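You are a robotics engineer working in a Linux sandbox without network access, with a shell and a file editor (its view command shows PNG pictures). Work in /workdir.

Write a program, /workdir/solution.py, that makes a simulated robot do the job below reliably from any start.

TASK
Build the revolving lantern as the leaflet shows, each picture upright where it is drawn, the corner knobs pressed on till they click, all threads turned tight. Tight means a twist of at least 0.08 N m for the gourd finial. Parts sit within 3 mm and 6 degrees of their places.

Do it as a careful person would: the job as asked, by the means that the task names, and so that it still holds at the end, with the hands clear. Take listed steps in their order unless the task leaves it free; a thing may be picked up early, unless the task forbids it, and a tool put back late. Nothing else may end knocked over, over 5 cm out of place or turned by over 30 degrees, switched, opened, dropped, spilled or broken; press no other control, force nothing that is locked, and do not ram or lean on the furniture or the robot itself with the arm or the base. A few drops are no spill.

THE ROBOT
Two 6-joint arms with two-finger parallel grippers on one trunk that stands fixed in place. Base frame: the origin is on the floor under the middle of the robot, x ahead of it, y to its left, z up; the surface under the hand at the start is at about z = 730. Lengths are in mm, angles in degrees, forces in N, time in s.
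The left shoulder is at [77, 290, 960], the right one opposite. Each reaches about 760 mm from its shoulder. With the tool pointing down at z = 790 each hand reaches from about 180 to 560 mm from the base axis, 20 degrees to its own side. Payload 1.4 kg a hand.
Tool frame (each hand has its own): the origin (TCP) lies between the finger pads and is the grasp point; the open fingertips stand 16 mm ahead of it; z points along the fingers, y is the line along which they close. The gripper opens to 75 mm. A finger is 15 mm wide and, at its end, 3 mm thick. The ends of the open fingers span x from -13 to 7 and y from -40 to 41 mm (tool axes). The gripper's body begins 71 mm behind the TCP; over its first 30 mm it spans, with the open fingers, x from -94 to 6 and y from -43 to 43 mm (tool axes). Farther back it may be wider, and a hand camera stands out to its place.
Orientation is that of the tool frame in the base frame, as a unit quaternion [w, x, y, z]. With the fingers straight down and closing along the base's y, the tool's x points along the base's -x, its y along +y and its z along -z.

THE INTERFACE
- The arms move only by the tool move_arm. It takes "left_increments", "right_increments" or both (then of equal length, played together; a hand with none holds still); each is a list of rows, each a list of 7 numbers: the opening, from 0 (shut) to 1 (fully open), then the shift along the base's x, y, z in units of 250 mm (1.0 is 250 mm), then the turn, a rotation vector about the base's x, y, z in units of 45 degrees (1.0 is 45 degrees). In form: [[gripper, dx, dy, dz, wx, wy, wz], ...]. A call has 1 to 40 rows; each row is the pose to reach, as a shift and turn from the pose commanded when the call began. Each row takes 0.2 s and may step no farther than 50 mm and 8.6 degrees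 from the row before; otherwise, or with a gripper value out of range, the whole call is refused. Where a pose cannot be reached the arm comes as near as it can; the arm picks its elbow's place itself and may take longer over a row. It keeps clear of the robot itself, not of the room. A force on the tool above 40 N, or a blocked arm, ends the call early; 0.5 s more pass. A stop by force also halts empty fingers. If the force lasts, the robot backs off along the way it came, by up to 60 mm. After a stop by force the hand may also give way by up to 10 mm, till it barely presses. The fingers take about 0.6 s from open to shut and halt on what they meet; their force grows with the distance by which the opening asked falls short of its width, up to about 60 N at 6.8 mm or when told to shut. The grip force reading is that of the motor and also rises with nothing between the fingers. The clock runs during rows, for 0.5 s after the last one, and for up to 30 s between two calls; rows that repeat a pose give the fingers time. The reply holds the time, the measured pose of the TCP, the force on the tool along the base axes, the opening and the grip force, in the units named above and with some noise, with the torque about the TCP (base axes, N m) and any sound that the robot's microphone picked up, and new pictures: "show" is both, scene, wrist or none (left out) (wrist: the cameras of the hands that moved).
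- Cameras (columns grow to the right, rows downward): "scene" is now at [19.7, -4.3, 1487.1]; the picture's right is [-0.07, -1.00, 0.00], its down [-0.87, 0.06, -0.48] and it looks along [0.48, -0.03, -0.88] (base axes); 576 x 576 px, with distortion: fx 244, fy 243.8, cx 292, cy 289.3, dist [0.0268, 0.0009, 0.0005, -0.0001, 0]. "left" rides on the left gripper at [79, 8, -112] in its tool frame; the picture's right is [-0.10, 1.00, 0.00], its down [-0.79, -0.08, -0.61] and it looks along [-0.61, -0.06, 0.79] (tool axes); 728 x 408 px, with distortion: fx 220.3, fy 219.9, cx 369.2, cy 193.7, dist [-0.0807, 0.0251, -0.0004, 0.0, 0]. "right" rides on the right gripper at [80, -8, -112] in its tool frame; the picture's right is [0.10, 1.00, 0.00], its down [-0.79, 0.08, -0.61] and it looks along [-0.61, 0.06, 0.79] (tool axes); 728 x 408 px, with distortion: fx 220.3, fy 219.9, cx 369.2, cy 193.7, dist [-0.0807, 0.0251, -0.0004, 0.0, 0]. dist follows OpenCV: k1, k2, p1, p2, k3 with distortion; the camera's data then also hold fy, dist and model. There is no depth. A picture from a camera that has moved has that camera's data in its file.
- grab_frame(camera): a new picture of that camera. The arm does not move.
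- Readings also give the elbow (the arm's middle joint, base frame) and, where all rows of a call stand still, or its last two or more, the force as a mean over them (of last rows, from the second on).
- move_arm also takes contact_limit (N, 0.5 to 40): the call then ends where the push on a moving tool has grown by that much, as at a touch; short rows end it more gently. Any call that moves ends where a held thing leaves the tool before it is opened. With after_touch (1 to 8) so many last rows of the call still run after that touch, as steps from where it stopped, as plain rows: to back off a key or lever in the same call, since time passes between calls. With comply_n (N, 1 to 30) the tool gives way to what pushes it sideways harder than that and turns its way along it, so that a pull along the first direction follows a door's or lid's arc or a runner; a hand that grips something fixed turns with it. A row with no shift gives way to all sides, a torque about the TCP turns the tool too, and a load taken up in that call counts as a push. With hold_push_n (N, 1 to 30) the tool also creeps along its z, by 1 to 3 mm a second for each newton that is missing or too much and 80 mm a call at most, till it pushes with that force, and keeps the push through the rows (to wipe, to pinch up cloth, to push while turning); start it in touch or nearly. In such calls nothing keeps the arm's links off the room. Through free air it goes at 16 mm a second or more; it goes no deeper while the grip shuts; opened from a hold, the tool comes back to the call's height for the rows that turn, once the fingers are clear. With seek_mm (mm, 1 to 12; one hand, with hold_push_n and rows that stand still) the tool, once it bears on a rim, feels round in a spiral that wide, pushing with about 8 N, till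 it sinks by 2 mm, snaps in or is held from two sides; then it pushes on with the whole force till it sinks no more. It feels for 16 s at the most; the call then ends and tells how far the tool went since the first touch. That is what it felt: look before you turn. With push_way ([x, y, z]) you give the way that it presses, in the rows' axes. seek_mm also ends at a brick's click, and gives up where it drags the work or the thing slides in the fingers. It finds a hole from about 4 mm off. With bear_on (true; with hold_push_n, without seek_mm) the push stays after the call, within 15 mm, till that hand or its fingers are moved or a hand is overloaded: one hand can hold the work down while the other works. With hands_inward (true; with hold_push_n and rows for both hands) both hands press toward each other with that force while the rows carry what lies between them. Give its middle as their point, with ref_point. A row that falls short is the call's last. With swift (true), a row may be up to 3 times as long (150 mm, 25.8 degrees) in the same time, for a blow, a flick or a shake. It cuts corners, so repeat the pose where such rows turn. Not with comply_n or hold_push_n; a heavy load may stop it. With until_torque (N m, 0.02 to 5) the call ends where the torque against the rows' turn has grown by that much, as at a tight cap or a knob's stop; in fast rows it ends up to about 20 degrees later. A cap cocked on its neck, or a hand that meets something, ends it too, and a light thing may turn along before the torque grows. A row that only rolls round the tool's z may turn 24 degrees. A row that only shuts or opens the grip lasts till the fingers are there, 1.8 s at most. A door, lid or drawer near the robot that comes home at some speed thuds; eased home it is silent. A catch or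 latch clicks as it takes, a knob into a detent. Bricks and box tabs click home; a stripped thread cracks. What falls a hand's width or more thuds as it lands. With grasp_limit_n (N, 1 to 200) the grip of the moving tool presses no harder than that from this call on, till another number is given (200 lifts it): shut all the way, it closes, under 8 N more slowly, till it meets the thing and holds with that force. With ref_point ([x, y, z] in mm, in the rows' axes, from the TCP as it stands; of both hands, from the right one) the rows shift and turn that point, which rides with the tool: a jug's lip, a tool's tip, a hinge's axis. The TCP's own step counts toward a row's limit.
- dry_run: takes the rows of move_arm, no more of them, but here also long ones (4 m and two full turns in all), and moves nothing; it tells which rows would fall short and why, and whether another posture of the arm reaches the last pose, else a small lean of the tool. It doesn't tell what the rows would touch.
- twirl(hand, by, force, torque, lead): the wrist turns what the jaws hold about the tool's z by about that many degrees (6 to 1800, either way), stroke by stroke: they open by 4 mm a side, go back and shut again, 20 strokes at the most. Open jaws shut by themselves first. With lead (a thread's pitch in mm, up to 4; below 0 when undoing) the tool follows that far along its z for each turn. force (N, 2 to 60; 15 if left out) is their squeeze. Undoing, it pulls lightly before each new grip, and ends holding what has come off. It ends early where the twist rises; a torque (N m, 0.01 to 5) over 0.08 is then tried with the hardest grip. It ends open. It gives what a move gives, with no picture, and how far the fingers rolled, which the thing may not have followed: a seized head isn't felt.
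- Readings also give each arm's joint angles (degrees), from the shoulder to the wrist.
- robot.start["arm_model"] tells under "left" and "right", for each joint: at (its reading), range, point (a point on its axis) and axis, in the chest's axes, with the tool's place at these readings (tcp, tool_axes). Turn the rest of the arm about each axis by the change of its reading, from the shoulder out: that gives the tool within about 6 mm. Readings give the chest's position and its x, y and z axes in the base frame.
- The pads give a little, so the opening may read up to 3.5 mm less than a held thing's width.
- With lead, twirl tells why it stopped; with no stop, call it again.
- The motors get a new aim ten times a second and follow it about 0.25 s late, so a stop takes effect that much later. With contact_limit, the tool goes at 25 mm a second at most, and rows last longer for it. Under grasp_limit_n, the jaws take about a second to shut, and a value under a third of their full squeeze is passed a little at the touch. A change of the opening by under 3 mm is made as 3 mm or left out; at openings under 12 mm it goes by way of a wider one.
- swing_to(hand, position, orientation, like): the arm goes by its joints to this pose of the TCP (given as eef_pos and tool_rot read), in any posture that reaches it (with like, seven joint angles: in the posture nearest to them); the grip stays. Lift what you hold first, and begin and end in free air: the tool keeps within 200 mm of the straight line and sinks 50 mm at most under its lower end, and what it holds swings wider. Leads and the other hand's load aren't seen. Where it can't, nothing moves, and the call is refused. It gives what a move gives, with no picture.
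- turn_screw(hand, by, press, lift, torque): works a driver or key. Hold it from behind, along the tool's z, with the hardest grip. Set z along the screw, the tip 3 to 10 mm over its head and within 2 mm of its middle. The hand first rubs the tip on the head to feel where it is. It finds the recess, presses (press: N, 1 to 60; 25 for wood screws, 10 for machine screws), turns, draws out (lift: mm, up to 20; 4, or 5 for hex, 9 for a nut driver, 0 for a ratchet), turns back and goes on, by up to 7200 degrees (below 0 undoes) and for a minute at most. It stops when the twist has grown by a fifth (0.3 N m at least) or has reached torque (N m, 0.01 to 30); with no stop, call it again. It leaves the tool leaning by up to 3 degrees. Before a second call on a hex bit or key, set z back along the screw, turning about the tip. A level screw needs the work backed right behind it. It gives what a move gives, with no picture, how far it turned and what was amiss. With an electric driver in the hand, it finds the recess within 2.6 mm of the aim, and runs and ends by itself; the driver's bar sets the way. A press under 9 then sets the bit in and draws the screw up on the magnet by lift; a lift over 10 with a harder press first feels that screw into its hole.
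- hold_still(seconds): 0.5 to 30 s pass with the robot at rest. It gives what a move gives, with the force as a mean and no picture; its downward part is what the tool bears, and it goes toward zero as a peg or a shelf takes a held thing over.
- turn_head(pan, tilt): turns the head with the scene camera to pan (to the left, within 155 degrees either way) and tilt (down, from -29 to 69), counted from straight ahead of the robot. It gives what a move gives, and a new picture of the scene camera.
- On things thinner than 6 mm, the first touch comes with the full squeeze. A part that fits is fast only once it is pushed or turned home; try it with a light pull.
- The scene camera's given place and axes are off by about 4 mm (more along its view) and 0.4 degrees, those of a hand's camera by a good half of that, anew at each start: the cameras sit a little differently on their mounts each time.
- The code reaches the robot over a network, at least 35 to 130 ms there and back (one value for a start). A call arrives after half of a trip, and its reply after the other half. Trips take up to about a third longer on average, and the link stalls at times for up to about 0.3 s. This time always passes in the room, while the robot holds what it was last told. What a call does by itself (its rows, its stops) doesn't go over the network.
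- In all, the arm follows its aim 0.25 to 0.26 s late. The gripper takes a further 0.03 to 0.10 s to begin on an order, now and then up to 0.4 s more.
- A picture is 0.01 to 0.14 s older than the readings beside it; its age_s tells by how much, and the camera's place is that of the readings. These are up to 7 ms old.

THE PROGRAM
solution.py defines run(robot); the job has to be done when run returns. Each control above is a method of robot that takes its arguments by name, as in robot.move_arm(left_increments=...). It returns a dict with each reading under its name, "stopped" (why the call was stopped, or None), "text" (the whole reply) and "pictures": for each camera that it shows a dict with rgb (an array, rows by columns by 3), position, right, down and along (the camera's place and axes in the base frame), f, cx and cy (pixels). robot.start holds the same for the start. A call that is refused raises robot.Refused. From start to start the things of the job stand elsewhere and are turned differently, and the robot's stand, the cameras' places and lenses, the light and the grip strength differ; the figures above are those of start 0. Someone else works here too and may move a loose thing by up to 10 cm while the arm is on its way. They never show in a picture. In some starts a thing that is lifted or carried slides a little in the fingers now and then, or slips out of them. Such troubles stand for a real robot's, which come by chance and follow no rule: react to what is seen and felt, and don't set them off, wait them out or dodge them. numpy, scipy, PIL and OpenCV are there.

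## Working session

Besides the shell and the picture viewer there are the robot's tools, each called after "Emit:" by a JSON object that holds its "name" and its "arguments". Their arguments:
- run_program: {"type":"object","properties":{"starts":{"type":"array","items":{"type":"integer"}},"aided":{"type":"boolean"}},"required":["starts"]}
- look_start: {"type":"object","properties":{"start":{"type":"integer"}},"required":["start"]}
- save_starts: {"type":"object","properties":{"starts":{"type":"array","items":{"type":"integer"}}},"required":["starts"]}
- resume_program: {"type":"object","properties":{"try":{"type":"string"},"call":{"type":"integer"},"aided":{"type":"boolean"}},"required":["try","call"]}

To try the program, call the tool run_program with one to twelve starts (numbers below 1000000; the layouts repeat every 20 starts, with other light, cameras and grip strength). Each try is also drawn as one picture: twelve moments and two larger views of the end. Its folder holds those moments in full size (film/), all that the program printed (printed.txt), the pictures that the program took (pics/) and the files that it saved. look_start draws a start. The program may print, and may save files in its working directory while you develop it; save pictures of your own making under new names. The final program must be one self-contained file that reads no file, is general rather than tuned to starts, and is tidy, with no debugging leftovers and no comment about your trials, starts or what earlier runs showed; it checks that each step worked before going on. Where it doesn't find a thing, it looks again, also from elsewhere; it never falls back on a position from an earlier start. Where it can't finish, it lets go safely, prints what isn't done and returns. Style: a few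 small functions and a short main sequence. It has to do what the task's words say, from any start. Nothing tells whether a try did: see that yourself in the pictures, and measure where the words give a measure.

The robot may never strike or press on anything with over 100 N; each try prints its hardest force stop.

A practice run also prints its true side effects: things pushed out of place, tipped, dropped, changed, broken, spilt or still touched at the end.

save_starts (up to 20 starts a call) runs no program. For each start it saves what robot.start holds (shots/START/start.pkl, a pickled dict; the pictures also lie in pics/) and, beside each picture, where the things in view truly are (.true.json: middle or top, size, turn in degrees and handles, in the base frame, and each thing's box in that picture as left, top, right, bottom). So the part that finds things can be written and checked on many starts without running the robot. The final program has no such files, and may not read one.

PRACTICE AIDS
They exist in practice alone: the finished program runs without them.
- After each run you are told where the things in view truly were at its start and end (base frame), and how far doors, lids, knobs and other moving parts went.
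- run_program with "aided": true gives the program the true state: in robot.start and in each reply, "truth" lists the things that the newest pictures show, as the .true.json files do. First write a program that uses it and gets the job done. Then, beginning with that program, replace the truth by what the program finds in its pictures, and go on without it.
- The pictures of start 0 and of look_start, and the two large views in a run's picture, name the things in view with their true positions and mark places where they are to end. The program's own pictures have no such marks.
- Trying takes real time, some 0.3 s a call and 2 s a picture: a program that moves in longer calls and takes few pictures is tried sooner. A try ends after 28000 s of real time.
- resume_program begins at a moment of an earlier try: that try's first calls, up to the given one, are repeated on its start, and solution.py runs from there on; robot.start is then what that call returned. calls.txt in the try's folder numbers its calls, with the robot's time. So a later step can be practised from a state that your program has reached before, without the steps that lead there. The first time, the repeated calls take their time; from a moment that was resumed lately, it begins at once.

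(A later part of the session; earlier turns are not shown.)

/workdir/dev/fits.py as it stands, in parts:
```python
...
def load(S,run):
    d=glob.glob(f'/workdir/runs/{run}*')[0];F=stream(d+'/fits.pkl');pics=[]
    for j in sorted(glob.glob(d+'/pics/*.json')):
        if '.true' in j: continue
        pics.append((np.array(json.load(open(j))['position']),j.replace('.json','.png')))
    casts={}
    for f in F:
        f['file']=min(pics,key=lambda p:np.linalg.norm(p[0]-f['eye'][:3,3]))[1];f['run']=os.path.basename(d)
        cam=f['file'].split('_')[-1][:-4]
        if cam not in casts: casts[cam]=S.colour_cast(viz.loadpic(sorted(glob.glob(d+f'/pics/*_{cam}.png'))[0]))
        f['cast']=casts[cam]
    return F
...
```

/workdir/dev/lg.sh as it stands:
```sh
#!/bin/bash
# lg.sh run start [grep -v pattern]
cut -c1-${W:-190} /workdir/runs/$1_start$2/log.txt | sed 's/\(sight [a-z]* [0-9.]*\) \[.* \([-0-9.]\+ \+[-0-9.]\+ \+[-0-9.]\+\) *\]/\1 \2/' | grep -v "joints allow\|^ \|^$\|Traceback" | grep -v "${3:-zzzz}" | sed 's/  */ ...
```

Emit:
{"name": "run_program", "arguments": {"starts": [1,3,4,5,7,9,11,13], "aided": true}}

```text
start 1: the program ran to its end; ended at 302 s after 150 calls; force stops 0; side effects: lt spindle is still touched; picture: runs/030_start1/film.png
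truly, at the start (base frame, mm): lantern base middle [352.0, -119.0, 742.0], turned -6.0 degrees; bamboo post middle [249.0, 195.0, 816.0], turned -92.0 degrees; bamboo post middle [319.0, 193.0, 816.0], turned -92.0 degrees; bamboo post middle [389.0, 191.0, 816.0], turned -92.0 degrees; bamboo post middle [459.0, 189.0, 816.0], turned -92.0 degrees; red star panel middle [321.0, 303.0, 798.0], turned -92.0 degrees; yellow carp panel middle [461.0, 299.0, 798.0], turned -92.0 degrees; blue moon panel middle [255.0, 305.0, 798.0], turned -92.0 degrees; green lotus panel middle [391.0, 301.0, 798.0], turned -92.0 degrees; tin candle middle [260.0, -290.0, 749.0], turned -90.0 degrees; tin candle middle [260.0, -365.0, 749.0], turned -90.0 degrees; lantern spindle middle [260.0, -430.0, 797.0], turned -90.0 degrees; paper shadow drum middle [470.0, -300.0, 768.0], turned -90.0 degrees; foil vane wheel middle [357.0, -300.0, 744.0], turned -90.0 degrees; lantern roof middle [433.0, -445.0, 751.0], turned -90.0 degrees; corner knob middle [248.0, 137.0, 747.0], turned -92.0 degrees
truly, at the end (base frame, mm): lantern base middle [342.0, -61.0, 742.0], turned 91.0 degrees; bamboo post middle [249.0, 195.0, 816.0], turned -92.0 degrees; bamboo post middle [319.0, 193.0, 816.0], turned -92.0 degrees; bamboo post middle [389.0, 191.0, 816.0], turned -92.0 degrees; bamboo post middle [459.0, 189.0, 816.0], turned -92.0 degrees; red star panel middle [321.0, 303.0, 798.0], turned -92.0 degrees; yellow carp panel middle [461.0, 299.0, 798.0], turned -92.0 degrees; blue moon panel middle [255.0, 305.0, 798.0], turned -92.0 degrees; green lotus panel middle [391.0, 301.0, 798.0], turned -92.0 degrees; tin candle middle [343.0, -29.0, 755.0], turned -89.0 degrees; tin candle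 middle [342.0, -95.0, 755.0], turned -121.0 degrees; lantern spindle middle [275.0, -499.0, 1017.0], turned -80.0 degrees; paper shadow drum middle [470.0, -300.0, 768.0], turned -90.0 degrees; foil vane wheel middle [357.0, -300.0, 744.0], turned -90.0 degrees; lantern roof middle [433.0, -445.0, 751.0], turned -90.0 degrees; corner knob middle [248.0, 137.0, 747.0], turned -92.0 degrees
<run_path>.Trouble: the lantern is not where it was

start 3: the program ran to its end; ended at 498 s after 248 calls; force stops 0; side effects: lt post1 is still touched; picture: runs/030_start3/film.png
truly, at the start (base frame, mm): lantern base middle [521.0, -14.0, 742.0], turned 98.0 degrees; bamboo post middle [357.0, 218.0, 816.0], turned -91.0 degrees; bamboo post middle [427.0, 216.0, 816.0], turned -91.0 degrees; bamboo post middle [497.0, 214.0, 816.0], turned -91.0 degrees; bamboo post middle [567.0, 212.0, 816.0], turned -91.0 degrees; red star panel middle [427.0, 326.0, 798.0], turned -91.0 degrees; yellow carp panel middle [567.0, 322.0, 798.0], turned -91.0 degrees; blue moon panel middle [357.0, 328.0, 798.0], turned -91.0 degrees; green lotus panel middle [497.0, 324.0, 798.0], turned -91.0 degrees; tin candle middle [360.0, -290.0, 749.0], turned -90.0 degrees; tin candle middle [360.0, -365.0, 749.0], turned -90.0 degrees; lantern spindle middle [360.0, -430.0, 797.0], turned -90.0 degrees; paper shadow drum middle [570.0, -300.0, 768.0], turned -90.0 degrees; foil vane wheel middle [457.0, -300.0, 744.0], turned -90.0 degrees; lantern roof middle [533.0, -445.0, 751.0], turned -90.0 degrees; corner knob middle [355.0, 160.0, 747.0], turned -91.0 degrees
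truly, at the end (base frame, mm): lantern base middle [346.0, -55.0, 742.0], turned 88.0 degrees; bamboo post middle [404.0, -117.0, 822.0], turned 178.0 degrees; bamboo post middle [264.0, 489.0, 1004.0], turned -67.0 degrees; bamboo post middle [497.0, 214.0, 816.0], turned -91.0 degrees; bamboo post middle [567.0, 212.0, 816.0], turned -91.0 degrees; red star panel middle [427.0, 326.0, 798.0], turned -91.0 degrees; yellow carp panel middle [567.0, 322.0, 798.0], turned -91.0 degrees; blue moon panel middle [357.0, 328.0, 798.0], turned -91.0 degrees; green lotus panel middle [497.0, 324.0, 798.0], turned -91.0 degrees; tin candle middle [348.0, -21.0, 755.0], turned -31.0 degrees; tin candle middle [346.0, -87.0, 755.0], turned -93.0 degrees; lantern spindle middle [346.0, -54.0, 803.0], turned -43.0 degrees; paper shadow drum middle [346.0, -54.0, 820.0], turned -123.0 degrees; foil vane wheel middle [346.0, -54.0, 860.0], turned -93.0 degrees; lantern roof middle [533.0, -445.0, 751.0], turned -90.0 degrees; corner knob middle [355.0, 160.0, 747.0], turned -91.0 degrees
<run_path>.Trouble: the lantern is not where it was

start 4: the program ran to its end; ended at 281 s after 139 calls; force stops 0; side effects: lt spindle is still touched; picture: runs/030_start4/film.png
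truly, at the start (base frame, mm): lantern base middle [370.0, -149.0, 742.0], turned 179.0 degrees; bamboo post middle [308.0, 108.0, 816.0], turned -88.0 degrees; bamboo post middle [378.0, 111.0, 816.0], turned -88.0 degrees; bamboo post middle [448.0, 113.0, 816.0], turned -88.0 degrees; bamboo post middle [518.0, 115.0, 816.0], turned -88.0 degrees; red star panel middle [372.0, 221.0, 798.0], turned -88.0 degrees; yellow carp panel middle [512.0, 225.0, 798.0], turned -88.0 degrees; blue moon panel middle [302.0, 218.0, 798.0], turned -88.0 degrees; green lotus panel middle [442.0, 223.0, 798.0], turned -88.0 degrees; tin candle middle [310.0, -390.0, 749.0], turned -90.0 degrees; tin candle middle [310.0, -465.0, 749.0], turned -90.0 degrees; lantern spindle middle [310.0, -530.0, 797.0], turned -90.0 degrees; paper shadow drum middle [520.0, -400.0, 768.0], turned -90.0 degrees; foil vane wheel middle [407.0, -400.0, 744.0], turned -90.0 degrees; lantern roof middle [483.0, -545.0, 751.0], turned -90.0 degrees; corner knob middle [310.0, 50.0, 747.0], turned -88.0 degrees
truly, at the end (base frame, mm): lantern base middle [359.0, -87.0, 742.0], turned 90.0 degrees; bamboo post middle [308.0, 108.0, 816.0], turned -88.0 degrees; bamboo post middle [378.0, 111.0, 816.0], turned -88.0 degrees; bamboo post middle [448.0, 113.0, 816.0], turned -88.0 degrees; bamboo post middle [518.0, 115.0, 816.0], turned -88.0 degrees; red star panel middle [372.0, 221.0, 798.0], turned -88.0 degrees; yellow carp panel middle [512.0, 225.0, 798.0], turned -88.0 degrees; blue moon panel middle [302.0, 218.0, 798.0], turned -88.0 degrees; green lotus panel middle [442.0, 223.0, 798.0], turned -88.0 degrees; tin candle middle [359.0, -53.0, 755.0], turned -28.0 degrees; tin candle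 middle [359.0, -120.0, 755.0], turned -90.0 degrees; lantern spindle middle [263.0, -487.0, 1019.0], turned -56.0 degrees; paper shadow drum middle [520.0, -400.0, 768.0], turned -90.0 degrees; foil vane wheel middle [407.0, -400.0, 744.0], turned -90.0 degrees; lantern roof middle [483.0, -545.0, 751.0], turned -90.0 degrees; corner knob middle [310.0, 50.0, 747.0], turned -88.0 degrees
<run_path>.Trouble: the lantern is not where it was

start 5: the program ran to its end; ended at 755 s after 353 calls; force stops 0; side effects: lt star is still touched; picture: runs/030_start5/film.png
truly, at the start (base frame, mm): lantern base middle [566.0, -80.0, 742.0], turned 65.0 degrees; bamboo post middle [397.0, 213.0, 816.0], turned -91.0 degrees; bamboo post middle [467.0, 212.0, 816.0], turned -91.0 degrees; bamboo post middle [537.0, 212.0, 816.0], turned -91.0 degrees; bamboo post middle [607.0, 211.0, 816.0], turned -91.0 degrees; red star panel middle [466.0, 323.0, 798.0], turned -91.0 degrees; yellow carp panel middle [606.0, 321.0, 798.0], turned -91.0 degrees; blue moon panel middle [396.0, 323.0, 798.0], turned -91.0 degrees; green lotus panel middle [536.0, 322.0, 798.0], turned -91.0 degrees; tin candle middle [410.0, -311.0, 749.0], turned -90.0 degrees; tin candle middle [410.0, -386.0, 749.0], turned -90.0 degrees; lantern spindle middle [410.0, -451.0, 797.0], turned -90.0 degrees; paper shadow drum middle [620.0, -321.0, 768.0], turned -90.0 degrees; foil vane wheel middle [507.0, -321.0, 744.0], turned -90.0 degrees; lantern roof middle [583.0, -466.0, 751.0], turned -90.0 degrees; corner knob middle [396.0, 155.0, 747.0], turned -91.0 degrees
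truly, at the end (base frame, mm): lantern base middle [398.0, -52.0, 742.0], turned 89.0 degrees; bamboo post middle [457.0, -113.0, 822.0], turned -1.0 degrees; bamboo post middle [336.0, -111.0, 822.0], turned 179.0 degrees; bamboo post middle [459.0, 7.0, 822.0], turned -90.0 degrees; bamboo post middle [339.0, 10.0, 822.0], turned -91.0 degrees; red star panel middle [269.0, 508.0, 972.0], turned -155.0 degrees; yellow carp panel middle [606.0, 321.0, 798.0], turned -91.0 degrees; blue moon panel middle [396.0, 323.0, 798.0], turned -91.0 degrees; green lotus panel middle [536.0, 322.0, 798.0], turned -91.0 degrees; tin candle middle [398.0, -18.0, 755.0], turned -61.0 degrees; tin candle middle [397.0, -84.0, 755.0], turned -92.0 degrees; lantern spindle middle [398.0, -51.0, 803.0], turned -28.0 degrees; paper shadow drum middle [398.0, -51.0, 820.0], turned -119.0 degrees; foil vane wheel middle [398.0, -52.0, 860.0], turned -92.0 degrees; lantern roof middle [583.0, -466.0, 751.0], turned -90.0 degrees; corner knob middle [396.0, 155.0, 747.0], turned -91.0 degrees
<run_path>.Trouble: the lantern is not where it was

start 7: the program ran to its end; ended at 425 s after 230 calls; force stops 0; side effects: lt spindle is still touched; picture: runs/030_start7/film.png
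truly, at the start (base frame, mm): lantern base middle [505.0, -174.0, 742.0], turned -167.0 degrees; bamboo post middle [342.0, 111.0, 816.0], turned -89.0 degrees; bamboo post middle [412.0, 113.0, 816.0], turned -89.0 degrees; bamboo post middle [482.0, 114.0, 816.0], turned -89.0 degrees; bamboo post middle [552.0, 116.0, 816.0], turned -89.0 degrees; red star panel middle [408.0, 223.0, 798.0], turned -89.0 degrees; yellow carp panel middle [548.0, 226.0, 798.0], turned -89.0 degrees; blue moon panel middle [338.0, 221.0, 798.0], turned -89.0 degrees; green lotus panel middle [478.0, 224.0, 798.0], turned -89.0 degrees; tin candle middle [354.0, -387.0, 749.0], turned -89.0 degrees; tin candle middle [356.0, -462.0, 749.0], turned -89.0 degrees; lantern spindle middle [357.0, -527.0, 797.0], turned -89.0 degrees; paper shadow drum middle [565.0, -393.0, 768.0], turned -89.0 degrees; foil vane wheel middle [452.0, -395.0, 744.0], turned -89.0 degrees; lantern roof middle [530.0, -539.0, 751.0], turned -89.0 degrees; corner knob middle [343.0, 53.0, 747.0], turned -89.0 degrees
truly, at the end (base frame, mm): lantern base middle [329.0, -91.0, 742.0], turned 90.0 degrees; bamboo post middle [342.0, 111.0, 816.0], turned -89.0 degrees; bamboo post middle [412.0, 113.0, 816.0], turned -89.0 degrees; bamboo post middle [482.0, 114.0, 816.0], turned -89.0 degrees; bamboo post middle [552.0, 116.0, 816.0], turned -89.0 degrees; red star panel middle [408.0, 223.0, 798.0], turned -89.0 degrees; yellow carp panel middle [548.0, 226.0, 798.0], turned -89.0 degrees; blue moon panel middle [338.0, 221.0, 798.0], turned -89.0 degrees; green lotus panel middle [478.0, 224.0, 798.0], turned -89.0 degrees; tin candle middle [330.0, -58.0, 755.0], turned -59.0 degrees; tin candle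 middle [329.0, -124.0, 755.0], turned 0.0 degrees; lantern spindle middle [251.0, -506.0, 1022.0], turned -97.0 degrees; paper shadow drum middle [565.0, -393.0, 768.0], turned -89.0 degrees; foil vane wheel middle [452.0, -395.0, 744.0], turned -89.0 degrees; lantern roof middle [530.0, -539.0, 751.0], turned -89.0 degrees; corner knob middle [343.0, 53.0, 747.0], turned -89.0 degrees
<run_path>.Trouble: the lantern is not where it was

start 9: the program ran to its end; ended at 532 s after 259 calls; force stops 0; side effects: lt post1 is still touched; picture: runs/030_start9/film.png
truly, at the start (base frame, mm): lantern base middle [508.0, -109.0, 742.0], turned -15.0 degrees; bamboo post middle [356.0, 141.0, 816.0], turned -88.0 degrees; bamboo post middle [426.0, 143.0, 816.0], turned -88.0 degrees; bamboo post middle [496.0, 146.0, 816.0], turned -88.0 degrees; bamboo post middle [566.0, 149.0, 816.0], turned -88.0 degrees; red star panel middle [420.0, 253.0, 798.0], turned -88.0 degrees; yellow carp panel middle [560.0, 258.0, 798.0], turned -88.0 degrees; blue moon panel middle [350.0, 250.0, 798.0], turned -88.0 degrees; green lotus panel middle [490.0, 256.0, 798.0], turned -88.0 degrees; tin candle middle [354.0, -335.0, 749.0], turned -88.0 degrees; tin candle middle [356.0, -410.0, 749.0], turned -88.0 degrees; lantern spindle middle [358.0, -475.0, 797.0], turned -88.0 degrees; paper shadow drum middle [564.0, -338.0, 768.0], turned -88.0 degrees; foil vane wheel middle [451.0, -342.0, 744.0], turned -88.0 degrees; lantern roof middle [532.0, -484.0, 751.0], turned -88.0 degrees; corner knob middle [358.0, 83.0, 747.0], turned -88.0 degrees
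truly, at the end (base frame, mm): lantern base middle [347.0, -73.0, 742.0], turned 90.0 degrees; bamboo post middle [407.0, -134.0, 822.0], turned 180.0 degrees; bamboo post middle [266.0, 501.0, 997.0], turned -72.0 degrees; bamboo post middle [496.0, 146.0, 816.0], turned -88.0 degrees; bamboo post middle [566.0, 149.0, 816.0], turned -88.0 degrees; red star panel middle [420.0, 253.0, 798.0], turned -88.0 degrees; yellow carp panel middle [560.0, 258.0, 798.0], turned -88.0 degrees; blue moon panel middle [350.0, 250.0, 798.0], turned -88.0 degrees; green lotus panel middle [490.0, 256.0, 798.0], turned -88.0 degrees; tin candle middle [348.0, -41.0, 755.0], turned -59.0 degrees; tin candle middle [346.0, -106.0, 755.0], turned -90.0 degrees; lantern spindle middle [347.0, -73.0, 803.0], turned -31.0 degrees; paper shadow drum middle [347.0, -73.0, 820.0], turned -90.0 degrees; foil vane wheel middle [347.0, -73.0, 860.0], turned -90.0 degrees; lantern roof middle [532.0, -484.0, 751.0], turned -88.0 degrees; corner knob middle [358.0, 83.0, 747.0], turned -88.0 degrees
<run_path>.Trouble: the lantern is not where it was

start 11: the program ran to its end; ended at 498 s after 257 calls; force stops 0; side effects: none; picture: runs/030_start11/film.png
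truly, at the start (base frame, mm): lantern base middle [468.0, -109.0, 742.0], turned 64.0 degrees; bamboo post middle [303.0, 134.0, 816.0], turned -87.0 degrees; bamboo post middle [373.0, 137.0, 816.0], turned -87.0 degrees; bamboo post middle [443.0, 140.0, 816.0], turned -87.0 degrees; bamboo post middle [513.0, 143.0, 816.0], turned -87.0 degrees; red star panel middle [366.0, 247.0, 798.0], turned -87.0 degrees; yellow carp panel middle [506.0, 253.0, 798.0], turned -87.0 degrees; blue moon panel middle [296.0, 244.0, 798.0], turned -87.0 degrees; green lotus panel middle [436.0, 250.0, 798.0], turned -87.0 degrees; tin candle middle [300.0, -329.0, 749.0], turned -87.0 degrees; tin candle middle [304.0, -404.0, 749.0], turned -87.0 degrees; lantern spindle middle [307.0, -469.0, 797.0], turned -87.0 degrees; paper shadow drum middle [510.0, -328.0, 768.0], turned -87.0 degrees; foil vane wheel middle [397.0, -334.0, 744.0], turned -87.0 degrees; lantern roof middle [481.0, -475.0, 751.0], turned -87.0 degrees; corner knob middle [306.0, 76.0, 747.0], turned -87.0 degrees
truly, at the end (base frame, mm): lantern base middle [349.0, -78.0, 742.0], turned 90.0 degrees; bamboo post middle [303.0, 134.0, 816.0], turned -87.0 degrees; bamboo post middle [373.0, 137.0, 816.0], turned -87.0 degrees; bamboo post middle [443.0, 140.0, 816.0], turned -87.0 degrees; bamboo post middle [513.0, 143.0, 816.0], turned -87.0 degrees; red star panel middle [366.0, 247.0, 798.0], turned -87.0 degrees; yellow carp panel middle [506.0, 253.0, 798.0], turned -87.0 degrees; blue moon panel middle [296.0, 244.0, 798.0], turned -87.0 degrees; green lotus panel middle [436.0, 250.0, 798.0], turned -87.0 degrees; tin candle middle [350.0, -44.0, 755.0], turned -60.0 degrees; tin candle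 middle [350.0, -111.0, 755.0], turned -93.0 degrees; lantern spindle middle [349.0, -78.0, 803.0], turned -33.0 degrees; paper shadow drum middle [486.0, -347.0, 768.0], turned -87.0 degrees; foil vane wheel middle [397.0, -334.0, 744.0], turned -87.0 degrees; lantern roof middle [481.0, -475.0, 751.0], turned -87.0 degrees; corner knob middle [306.0, 76.0, 747.0], turned -87.0 degrees
<run_path>.Trouble: the drum cannot be fitted

start 13: the program ran to its end; ended at 682 s after 302 calls; force stops 0; side effects: lt star is still touched; picture: runs/030_start13/film.png
truly, at the start (base frame, mm): lantern base middle [519.0, 19.0, 742.0], turned -45.0 degrees; bamboo post middle [390.0, 302.0, 816.0], turned -92.0 degrees; bamboo post middle [460.0, 300.0, 816.0], turned -92.0 degrees; bamboo post middle [530.0, 298.0, 816.0], turned -92.0 degrees; bamboo post middle [600.0, 296.0, 816.0], turned -92.0 degrees; red star panel middle [462.0, 410.0, 798.0], turned -92.0 degrees; yellow carp panel middle [602.0, 406.0, 798.0], turned -92.0 degrees; blue moon panel middle [392.0, 412.0, 798.0], turned -92.0 degrees; green lotus panel middle [532.0, 408.0, 798.0], turned -92.0 degrees; tin candle middle [410.0, -190.0, 749.0], turned -90.0 degrees; tin candle middle [410.0, -265.0, 749.0], turned -90.0 degrees; lantern spindle middle [410.0, -330.0, 797.0], turned -90.0 degrees; paper shadow drum middle [620.0, -200.0, 768.0], turned -90.0 degrees; foil vane wheel middle [507.0, -200.0, 744.0], turned -90.0 degrees; lantern roof middle [583.0, -345.0, 751.0], turned -90.0 degrees; corner knob middle [389.0, 244.0, 747.0], turned -92.0 degrees
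truly, at the end (base frame, mm): lantern base middle [409.0, -41.0, 742.0], turned 88.0 degrees; bamboo post middle [468.0, -103.0, 822.0], turned 179.0 degrees; bamboo post middle [348.0, -100.0, 822.0], turned 178.0 degrees; bamboo post middle [471.0, 17.0, 822.0], turned -92.0 degrees; bamboo post middle [351.0, 20.0, 822.0], turned -92.0 degrees; red star panel middle [242.0, 486.0, 991.0], turned -156.0 degrees; yellow carp panel middle [602.0, 406.0, 798.0], turned -92.0 degrees; blue moon panel middle [392.0, 412.0, 798.0], turned -92.0 degrees; green lotus panel middle [532.0, 408.0, 798.0], turned -92.0 degrees; tin candle middle [411.0, -8.0, 755.0], turned -90.0 degrees; tin candle middle [408.0, -75.0, 755.0], turned -91.0 degrees; lantern spindle middle [409.0, -41.0, 803.0], turned -61.0 degrees; paper shadow drum middle [410.0, -41.0, 820.0], turned -93.0 degrees; foil vane wheel middle [409.0, -41.0, 860.0], turned -83.0 degrees; lantern roof middle [583.0, -345.0, 751.0], turned -90.0 degrees; corner knob middle [389.0, 244.0, 747.0], turned -92.0 degrees
<run_path>.Trouble: the lantern is not where it was
```

```bash
cd /workdir/dev; for s in 1 3 4 5 7 9 11 13; do echo "--- $s"; W=150 ./lg.sh 030 $s | grep "=====\|TROUBLE\|STUCK\|unseen\|TEXT\|identified\|lantern\|real\|inspect" | tr '\n' ';' | sed 's/\[\([0-9]*\)|[0-9]*\]/\1/g; s/===== //g; s/inspect [a-z]*/i/g' | cut -c1-1500; echo; done; W=170 ./lg.sh 030 1 swing | sed -n '/===== spindle/,$p' | head -40
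```

```text
--- 1
3 lantern 0.25 [ 355.01 -118.27] -95.03908759325543;77 identified 15 of 19 missing ['knob', 'finial'];77 candle;99 i 0.95 [-0.03 -0.5 5.2 ] [ 0.2 -0.1 -0.04];99 candle;117 i 1.0 [-1.11 -0.68 4.78] [ 0.33 -0.52 -0.01];117 spindle;131 STUCK;136 STUCK;141 STUCK;146 STUCK;147 TROUBLE the spindle does not go into its seat;150 lantern 0.12 [345.84 -60.66] 0.8067501517508101;<run_path>.Trouble: the lantern is not where it was;150 real 242.69740986824036 cpu 32.852469844;

--- 3
3 lantern 0.29 [520.92 -15.54] 8.306750151750812;66 identified 15 of 19 missing ['finial', 'knob'];66 candle;84 i 1.0 [-1.05 0.41 3.99] [ 0.03 -0.85 0.05];84 candle;102 i 1.0 [-0.74 -0.31 4.24] [ 0.07 -0.74 0.1 ];102 spindle;124 i 0.81 [-0.11 0.04 -1.58] [ 0.31 -0.15 0.01];124 drum;134 TROUBLE the fingers missed the drum;139 lantern 0.24 [353.71 -61.5 ] -1.4545237108525801;153 identified 12 of 16 missing ['finial', 'knob'];175 i 0.77 [0.39 0.09 1.83] [ 0.11 0.32 -0.04];175 wheel;193 i 0.84 [ 0.22 0.22 -1.57] [0.56 1.77 0.03];193 post;215 i 0.94 [-0.04 0.44 -0.58] [ 0.34 0.18 -0.13];215 post;229 STUCK;234 STUCK;239 STUCK;244 STUCK;245 TROUBLE the post does not go into its seat;248 lantern 0.11 [314.72 -55.7 ] 2.5366295346114436;<run_path>.Trouble: the lantern is not where it was;248 real 411.90873074531555 cpu 56.687984527;

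--- 4
3 lantern 0.21 [ 365.62 -140.51] 89.35472261743752;66 identified 15 of 19 missing ['knob', 'finial'];66 candle;84 i 1.0 [-0.77 0.01 3.96] [-0.14 -0.47 0.07];84 candle;102 i 1.0 [-1.39 -0.37 3.18] [ 0.18 -0.91 -0.03];102 spindle;120 STUCK;125 STUCK;130 STUCK;135 STUCK;136 TROUBLE the spindle does not go into its seat;139 lantern 0.17 [355.62 -79.03] 0.3345518991766654;<run_path>.Trouble: the lantern is not where it was;139 real 239.82511401176453 cpu 32.834943006;

--- 5
3 lantern 0.38 [574.96 -79.23] -23.655341276211622;65 identified 15 of 19 missing ['knob', 'finial'];65 candle;83 i 1.0 [-1.18 -0.09 4.09] [ 0.07 -0.82 0.03];83 candle;101 i 1.0 [-0.77 0.08 4.89] [-0. -0.62 -0.03];101 spindle;119 i 0.74 [ 0.07 0.12 -1.22] [ 0.58 -0.15 0.01];119 drum;125 TROUBLE the fingers missed the drum;130 lantern 0.3 [404.49 -50.62] -0.6452773825624707;144 identified 12 of 16 missing ['knob', 'finial'];153 TROUBLE the fingers missed the drum;158 lantern 0.3 [404.49 -50.62] -0.6452773825624707;172 identified 12 of 16 missing ['knob', 'finial'];196 i 0.67 [ 0.08 -0.15 2.44] [0.22 0.16 0.04];196 wheel;214 i 0.7 [-0.04 -0.41 -0.4 ] [ 0.16 1.8 -0.06];214 post;236 i 0.95 [-0.01 -0.85 0.28] [-0.01 0.14 0.16];236 post;258 i 0.82 [ 0.12 -0.17 0.52] [ 0.1 -0.09 -0.32];258 post;280 i 0.86 [0.24 0.23 0.39] [ 0.11 -0.05 -0.5 ];280 post;298 STUCK;303 STUCK;312 i 0.88 [0.2 0.18 3.29] [-0.01 0.34 -0.03];312 star panel;332 STUCK;337 STUCK;343 STUCK;349 STUCK;350 TROUBLE the star panel does not go into its seat;353 lantern 0.09 [373.89 -44.86] -92.49382852493683;<run_path>.Trouble: the lantern is not where it was;353 real 624.2818982601166 cpu 93.886892192;

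--- 7
3 lantern 0.42 [ 514.44 -169.04] 102.15400732702862;67 identified 15 of 19 missing ['finial', 'knob'];67 candle;71 TROUBLE the candle is not where it was;76 lantern 0.21 [336.5 -86.62] 0.8110810754324043;90 identified 15 of 19 missing ['finial', 'knob'];115 i 1.0 [-0.58 -1.18 4.81] [ 0.36 -0.5 -0.02];115 candle;119 TROUBLE the candle is not where it was;124 lantern 0.2 [336.05 -85.49] -0.2079796463110848;138 identified 14 of 18 missing ['finial', 'knob'];145 TROUBLE the candle is not where it was;150 lantern 0.2 [338.71 -86.5 ] -1.4545237108525801;164 identified 14 of 18 missing ['finial', 'knob'];193 i 1.0 [-1.4 -0.81 3.25] [ 0.25 -1.01 0.02];193 spindle;211 STUCK;216 STUCK;221 STUCK;226 STUCK;227 TROUBLE the spindle does not go into its seat;230 lantern 0.18 [338.71 -86.5 ] -1.4545237108525801;<run_path>.Trouble: the lantern is not where it was;230 real 344.7781677246094 cpu 61.421685838;

--- 9
3 lantern 0.19 [ 500.43 -101.76] -103.92841358049992;77 identified 15 of 19 missing ['finial', 'knob'];77 candle;99 i 1.0 [-0.77 -1.35 3.81] [ 0.39 -0.67 0.01];99 candle;117 i 1.0 [-1.2 0.38 3.06] [-0.1 -0.89 0. ];117 spindle;135 i 0.85 [-0.17 0.33 -1.64] [ 0.62 -0.21 -0. ];135 drum;141 TROUBLE the fingers missed the drum;146 lantern 0.11 [350.26 -70.36] -3.5372229143320184;160 identified 12 of 16 missing ['finial', 'knob'];186 i 0.71 [ 0.09 -0.17 1.72] [0.16 0.13 0.11];186 wheel;204 i 0.83 [ 0.04 0.34 -1.45] [ 0.53 1.21 -0.02];204 post;226 i 0.95 [ 0.18 0.25 -0.14] [ 0.18 -0.13 -0.23];226 post;240 STUCK;245 STUCK;250 STUCK;255 STUCK;256 TROUBLE the post does not go into its seat;259 lantern 0.13 [319.53 -66.51] 1.7549694714820756;<run_path>.Trouble: the lantern is not where it was;259 real 403.8605890274048 cpu 55.136822201;

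--- 11
3 lantern 0.19 [ 464.29 -110.38] -23.145277382562462;66 identified 15 of 19 missing ['finial', 'knob'];66 candle;84 i 1.0 [-0.69 0.02 4.96] [-0.13 -0.72 0.03];84 candle;102 i 1.0 [-0.95 -1.02 3.83] [ 0.34 -0.89 0. ];102 spindle;120 i 0.74 [ 0.03 -0.05 -0.47] [ 0.54 0.08 -0.01];120 drum;126 TROUBLE the fingers missed the drum;131 lantern 0.08 [ 674.03 -227.42] 62.48563921398323;145 identified 15 of 16 missing ['finial', 'knob'];154 TROUBLE the lantern is not where it was;159 lantern 0.08 [ 674.03 -227.42] 62.48563921398323;173 identified 15 of 16 missing ['finial', 'knob'];182 TROUBLE the lantern is not where it was;187 lantern 0.07 [ 674.03 -227.42] 62.48563921398323;201 identified 15 of 16 missing ['finial', 'knob'];210 TROUBLE the lantern is not where it was;215 lantern 0.08 [ 676.98 -229.16] 60.99337271274574;229 identified 15 of 16 missing ['finial', 'knob'];238 TROUBLE the lantern is not where it was;243 lantern 0.07 [ 674.03 -227.42] 62.48563921398323;257 identified 15 of 16 missing ['finial', 'knob'];257 real 362.44186663627625 cpu 67.164464568;

--- 13
3 lantern 0.26 [521.27 18.84] -134.68252340828917;22 TROUBLE the base is not where it was put;27 lantern 0.32 [561.81 80.63] -135.53500113144543;101 identified 15 of 19 missing ['finial', 'knob'];101 candle;119 i 1.0 [-0.49 -0.39 4.67] [ 0.23 -0.29 0.01];119 candle;137 i 1.0 [-1.2 -0.36 3.04] [ 0.12 -0.72 -0.03];137 spindle;155 i 0.77 [-0.09 0.34 -1.6 ] [ 0.44 -0.09 0.01];155 drum;174 i 0.2 [-1. 0.29 -8.8 ] [-0.18 -1.61 0.06];174 wheel;192 i 0.78 [ 0.23 -0.03 -0.02] [-0.2 1.37 -0.03];192 post;214 i 0.88 [-0.07 0.09 1.32] [ 0.15 0.24 -0.21];214 post;232 i 0.85 [ 0.02 -0.04 -0.31] [-0.01 0.31 -0.05];232 post;250 i 0.86 [0.22 0.62 0.17] [ 0.17 0.19 -0.42];250 post;268 i 0.88 [ 0.02 0.02 -3.09] [ 0.11 -0.21 0.11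];268 star panel;283 STUCK;288 STUCK;293 STUCK;298 STUCK;299 TROUBLE the star panel does not go into its seat;302 lantern 0.17 [388.89 -39.86] -92.49382852493683;<run_path>.Trouble: the lantern is not where it was;302 real 534.0701775550842 cpu 72.396738807;

[117|231] ===== spindle
[119|231] plan 4 pitch 10 [ 0.41 0. 87.21] yaws -31 30 [-32.15 5.75 135.43 29.49 91.13 -4.22]
[121|235] locate 0.67 [-5.26 -3.32 -0.3 -1.21 -0.69 -0.86]
[122|240] stoop [ 1 1 1 -1 1 1] [ 0.09 -0.43 -0.21 0.2 0.12 0. ]
[122|240] at grip [2.09 0.04 2.03] [-0.11 0.44 0.08]
[123|242] gripped spindle 10.9 27.3 [3.06 0.18 3.01]
[125|245] locate 0.88 [ 0.15 0.06 -0.07 0.07 -0.05 0. ]
[125|245] locate 0.91 [ 1.93 0.14 -0.33 0.06 1.19 0. ]
[127|252] locate 0.8 [-0.05 -0.06 -0.09 0.18 0.13 0. ]
[127|252] locate 0.83 [ 1.57 -0.04 -0.08 0.19 1.47 -0. ]
[127|252] sight right 0.85 [ -0.81 0.48 0.06 -1.19 -1.28 2.61 -1.7 0.12 -2.19 -0.06 -0.08 -0.05 -0.02 0.02 0.08 0.11 0.01 -0.02 347.52 -56.91 -
[128|255] stoop [ 1 1 1 -1 1 1] [ 0.09 -0.07 -0.05 0.17 0.24 -0.02]
[129|255] locate 0.83 [ 0.13 0.06 0.04 0.07 -0.1 -0. ]
[129|255] locate 0.81 [-0.06 -0.15 -1.94 0.02 2.27 -0. ]
[129|255] sight right 0.79 [ -0.81 0.47 0.1 -1.21 -1.29 2.65 -1.69 0.08 -2.24 -0.06 -0.07 -0.04 -0.02 0.05 0.07 0.06 -0.02 -0.01 347.57 -56.15 -
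[129|255] hover [-0.03 0.57 -0.64]
[130|260] height [-1.47 -1.12 10.01] [-0.14 0.25 -0.25] [1.5, 0.1, 11.2]
[131|260] locate 0.77 [-0.49 -0.08 -0.33 0.01 0.21 0. ]
[131|260] locate 0.88 [-0.77 -0.05 -0.76 0.03 -0.02 0. ]
[131|260] sight right 0.8 [ -0.82 0.47 0.11 -1.21 -1.3 2.69 -1.69 0.04 -2.25 -0.06 -0.07 -0.03 -0.02 0.02 0.03 0.03 -0.04 -0. 347.52 -55.68 -0
[131|260] STUCK
[131|260] height [-1.86 -1.32 10.06] [-0.08 0.35 -0.19] [1.5, 0.1, 11.2]
[133|266] stoop [ 1 1 1 -1 1 1] [ 0.18 -0.2 0.29 -0.14 -0.14 -0.05]
[134|266] locate 0.75 [-0.01 -0.05 -0.15 0.02 -0.1 0. ]
[134|266] locate 0.81 [ 0.32 -0.04 -1.24 0.07 -0.44 0. ]
[134|266] sight right 0.82 [ -0.82 0.47 0.11 -1.21 -1.31 2.72 -1.67 0.02 -2.23 -0.07 -0.06 -0.03 -0. 0.06 0.04 0.01 -0.04 0.01 347.57 -55.64 -
[134|266] hover [ 1.44 -0.72 -0.13]
[135|270] height [-0.6 -0.39 9.57] [-0.02 -0.12 -0.13] [1.2, 0.7, 10.5]
[136|270] locate 0.88 [-0.48 -0.03 -0.25 0.03 0.32 0. ]
[136|270] locate 0.91 [ 0.15 -0.08 -0.41 0.01 1.31 -0. ]
[136|270] sight right 0.77 [ -0.83 0.47 0.12 -1.21 -1.32 2.77 -1.67 -0.03 -2.21 -0.07 -0.06 -0.02 0.02 0.02 0.02 0.01 -0.1 0.02 347.8 -55.85 -
[136|270] STUCK
[136|270] height [-1.39 0.44 9.62] [ 0.1 0.15 -0.09] [1.2, 0.7, 10.5]
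[138|276] stoop [ 1 1 1 -1 1 1] [ 0. -0.08 -0.05 0.02 -0.05 -0.03]
[139|276] locate 0.84 [ 0.07 0.01 0.06 0.04 -0.04 -0. ]
[139|276] locate 0.79 [ 0.16 -0.12 -0.99 0.07 2.69 -0. ]
[139|276] sight right 0.8 [ -0.83 0.47 0.12 -1.21 -1.32 2.79 -1.66 -0.05 -2.2 -0.07 -0.05 -0.02 -0.01 0.05 0.03 0.01 -0.02 -0. 347.64 -55.64 -0
[139|276] hover [-0.36 -0.33 -0.68]
[140|280] height [ 1.72 -0.54 9.2 ] [-0.29 -0.4 -0.07] [2.2, 1.3, 11.3]
[141|280] locate 0.82 [-0.12 0.05 0.12 0.03 0.19 -0. ]
```

```bash
cd /workdir/dev; python fits.py 030_start1 129,131,139 3 420
```

```text
(no output)
```

View /tmp/a.png

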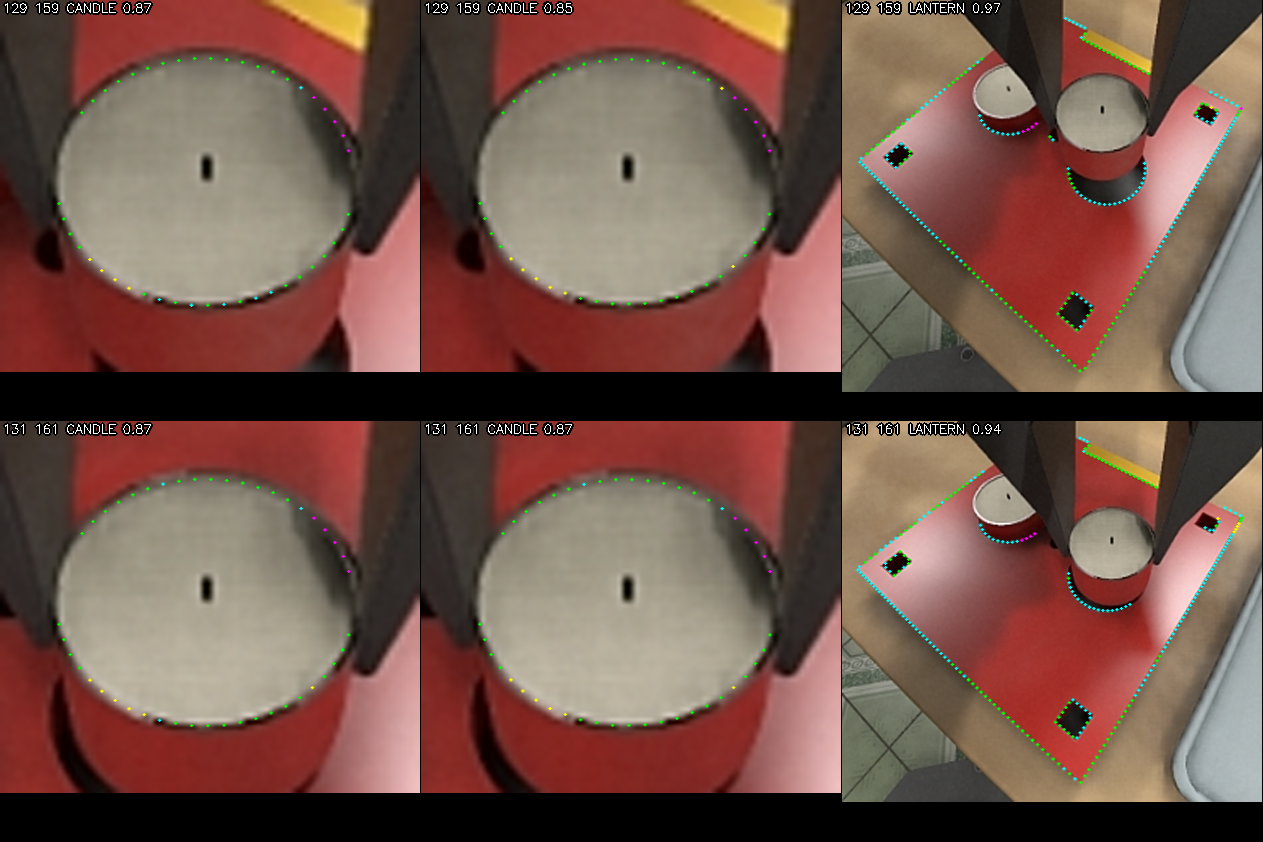

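```bash
cd /workdir/dev; sed -i "s|d=glob.glob(f'/workdir/runs/{run}\*')\[0\]|d=sorted(glob.glob(f'/workdir/runs/{run}*'),key=len)[0]|" fits.py; python fits.py 030_start1 129,131,139 3 420
```

```text
(no output)
```

View /tmp/a.png

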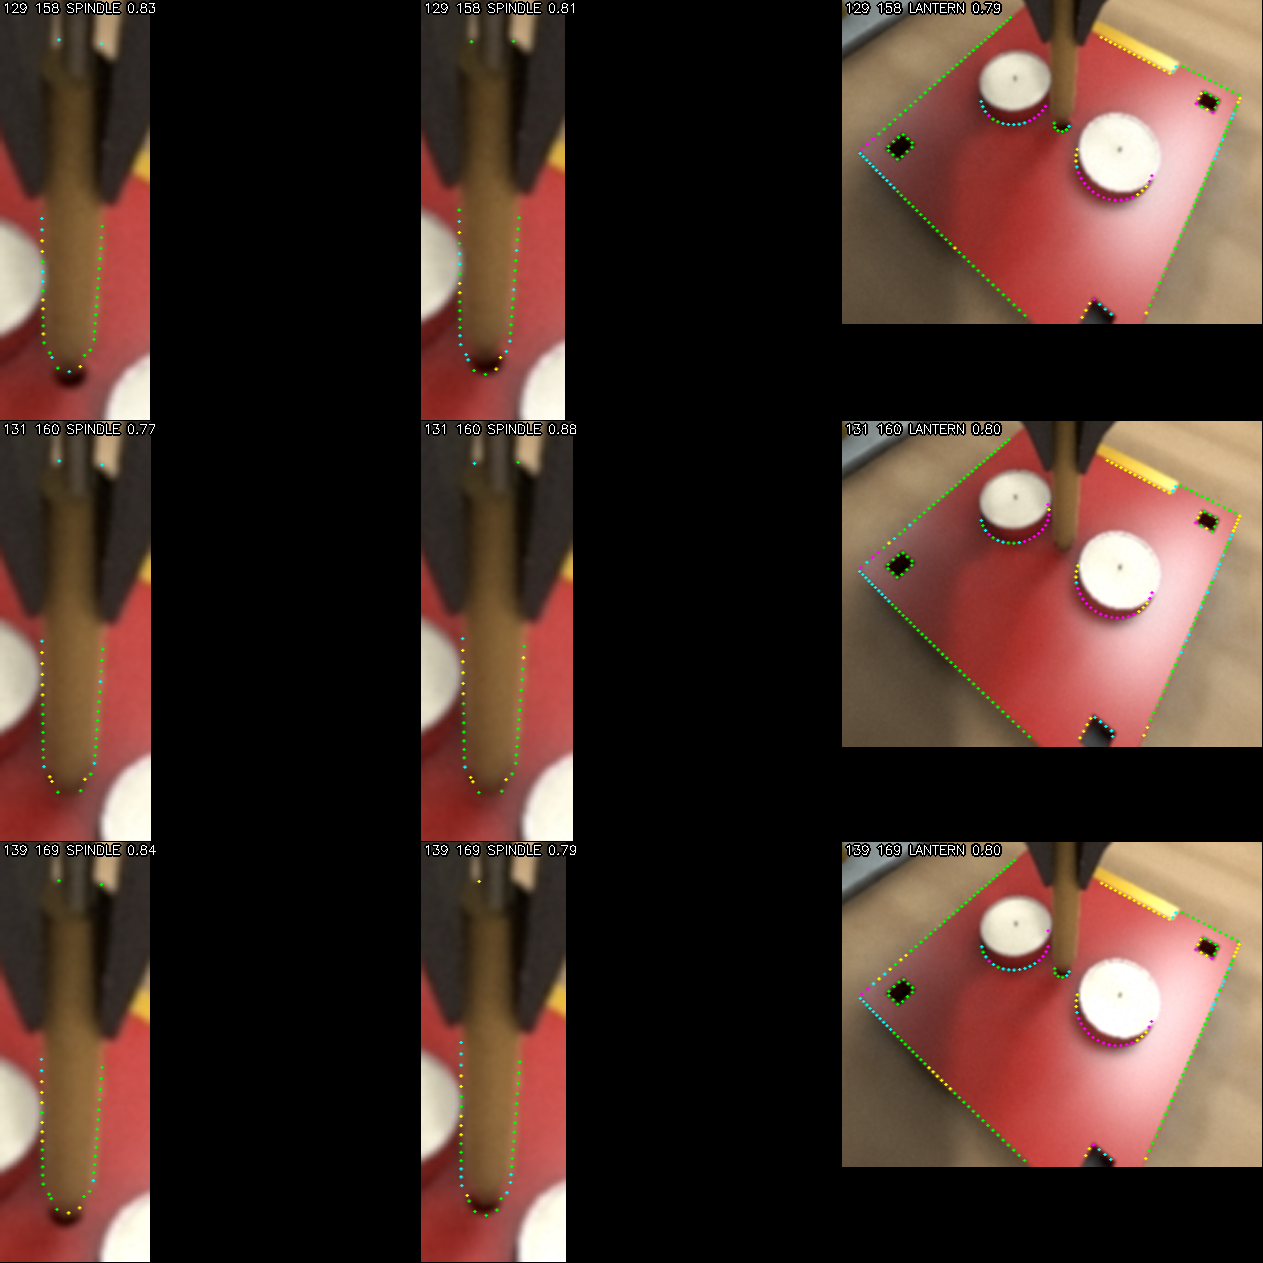

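```bash
cd /workdir/dev; cat > tr.py <<'EOF'
"""tr.py run start name-substring call0 call1: true poses relative to the base (lantern frame)"""
import sys,pickle,numpy as np
T=pickle.load(open(f'/workdir/runs/{sys.argv[1]}_start{sys.argv[2]}/truth.pkl','rb'));B=None;last=None
for call,t,tr in T:
    B=next((x for x in tr if x['name']=='lantern base'),B)
    if not int(sys.argv[4])<=call<=int(sys.argv[5]): continue
    a=np.radians(B['yaw']-90);R=np.array([[np.cos(a),np.sin(a)],[-np.sin(a),np.cos(a)]])
    o=[f"{(R@(np.array(x['centre'][:2])-B['centre'][:2])).round(1)} z{x['foot_top_z'][0]-754:.0f} yaw{x['yaw']-B['yaw']+90:.0f} tilt{x['tilt']}" for x in tr if sys.argv[3] in x['name'] and (len(sys.argv)>6 or np.hypot(*(np.array(x['centre'][:2])-B['centre'][:2]))<110)]
    if o and (o,B['centre'])!=last: print(call,B['centre'][:2],B['yaw'],' | '.join(o))
    last=o,B['centre']
EOF
python tr.py 030 1 spindle 125 150; echo; python tr.py 030 4 spindle 115 137;  W=120 ./lg.sh 030 4 "swing\|locate\|sight\|stoop" | sed -n '/===== spindle/,$p' | head -12; echo; python tr.py 030 3 post 225 245;  W=120 ./lg.sh 030 3 "swing\|locate\|sight\|stoop" | sed -n '/^.215|.*===== post/,$p' | head -14
```

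```text
127 [342.0, -61.0] 91.0 [-0. -2.] z28 yaw-29 tilt1
129 [342.0, -61.0] 91.0 [0. 0.] z6 yaw-29 tilt1
131 [342.0, -61.0] 91.0 [-0. -1.] z0 yaw-29 tilt2
134 [342.0, -61.0] 91.0 [ 1. -0.] z7 yaw-29 tilt1
136 [342.0, -61.0] 91.0 [-1.  1.] z0 yaw-29 tilt2
139 [342.0, -61.0] 91.0 [ 1. -0.] z7 yaw-29 tilt2
141 [342.0, -61.0] 91.0 [1. 1.] z-1 yaw-29 tilt4
144 [342.0, -61.0] 91.0 [-1.  0.] z8 yaw-28 tilt5
146 [342.0, -61.0] 91.0 [1. 1.] z-1 yaw-28 tilt4

116 [359.0, -87.0] 90.0 [-3.  0.] z28 yaw-1 tilt1
118 [359.0, -87.0] 90.0 [-1.  0.] z8 yaw-1 tilt1
120 [359.0, -87.0] 90.0 [1. 2.] z-1 yaw-2 tilt3
123 [359.0, -87.0] 90.0 [-1. -2.] z8 yaw-2 tilt4
125 [359.0, -87.0] 90.0 [2. 3.] z-1 yaw-2 tilt8
128 [359.0, -87.0] 90.0 [-2.  0.] z6 yaw-2 tilt4
130 [359.0, -87.0] 90.0 [4. 4.] z-1 yaw-2 tilt9
133 [359.0, -87.0] 90.0 [-2.  1.] z8 yaw-2 tilt11
135 [359.0, -87.0] 90.0 [4. 2.] z-1 yaw-2 tilt10
[102|203] ===== spindle
[104|203] plan 1 pitch 20 [-1.2 0. 87.14] yaws -31 30 [-43.84 17.46 121.47 18.92 85.21 -9.14]
[108|210] plan 1 pitch 20 [-1.2 0. 87.14] yaws -57 30 [-43.92 15.23 124.9 17.19 94.86 14.88]
[111|217] at grip [ 1.71 -0.76 0.71] [ 0.29 0.12 -0.29]
[112|221] gripped spindle 10.7 26.5 [ 1.96 -1.39 1.88]
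[118|234] hover [-0.45 0.82 -0.22]
[119|238] height [ 4.49 -0.01 7.66] [-0.2 -0.83 -0.38] [-0.4, -1.2, 10.2]
[120|238] STUCK
[120|238] height [4.78 0.38 8.08] [-0.13 -0.76 -0.21] [-0.4, -1.2, 10.2]
[123|244] hover [ 0.35 0.28 -0.3 ]
[124|249] height [7.33 0.32 6.96] [-0.01 -1.31 -0.12] [0.7, 0.8, 8.7]
[125|249] STUCK

225 [353.0, -59.0] 89.0 [ 61.1 -59.9] z-12 yaw180 tilt0 | [-60.9 -63.1] z18 yaw180 tilt2
227 [353.0, -59.0] 89.0 [ 61.1 -59.9] z-12 yaw180 tilt0 | [-53.9 -63. ] z7 yaw181 tilt1
229 [353.0, -60.0] 89.0 [ 61.  -58.9] z-12 yaw180 tilt0 | [-58.9 -63. ] z0 yaw181 tilt1
232 [353.0, -60.0] 89.0 [ 61.  -58.9] z-12 yaw180 tilt0 | [-57.9 -62. ] z5 yaw180 tilt1
234 [353.0, -60.0] 89.0 [ 61.  -58.9] z-12 yaw180 tilt0 | [-58.9 -65. ] z0 yaw181 tilt2
237 [353.0, -60.0] 89.0 [ 61.  -58.9] z-12 yaw180 tilt0 | [-58.9 -63. ] z4 yaw180 tilt2
239 [353.0, -60.0] 89.0 [ 61.  -58.9] z-12 yaw180 tilt0 | [-60.9 -65.1] z-1 yaw181 tilt5
242 [346.0, -55.0] 88.0 [ 64.1 -59.8] z-12 yaw180 tilt3 | [-58.7 -66.1] z-3 yaw180 tilt5
244 [346.0, -55.0] 88.0 [ 60.1 -59.9] z-12 yaw180 tilt0 | [-49.7 -67.8] z-1 yaw-178 tilt6
[215|420] ===== post
[217|420] plan 2 pitch 20 [ -1.2 0. 117.14] yaws 0 -90 [ 13.41 18.84 110.74 29.52 94.82 10.33]
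[220|431] at grip [-1.08 -1.44 -0.01] [ 0.1 -0.08 -0.31]
[221|434] gripped post 17.4 35.3 [-0.65 -0.52 0.77]
[227|450] hover [ 1.01 -0.99 3.44]
[228|454] height [ 0.07 2.55 13.1 ] [ 0.45 -0.47 0.71] [2.2, -1.7, 10.7]
[229|454] STUCK
[229|454] height [ 1.2 0.56 13.55] [ 0.32 -0.17 0.52] [2.2, -1.7, 10.7]
[232|460] hover [ 0.49 -0.77 2.94]
[233|464] height [ 3.24 1.55 12.5 ] [ 0.43 -0.61 0.33] [1.6, -3.2, 11.1]
[234|464] STUCK
[234|464] height [ 1.89 0.96 12.93] [0.27 0.28 0.6 ] [1.6, -3.2, 11.1]
[237|470] hover [-0.49 -1.33 -0.12]
[238|474] height [ 6.97 -0.87 12.39] [ 0.11 -1.26 0.3 ] [1.4, -2.3, 10.6]
```

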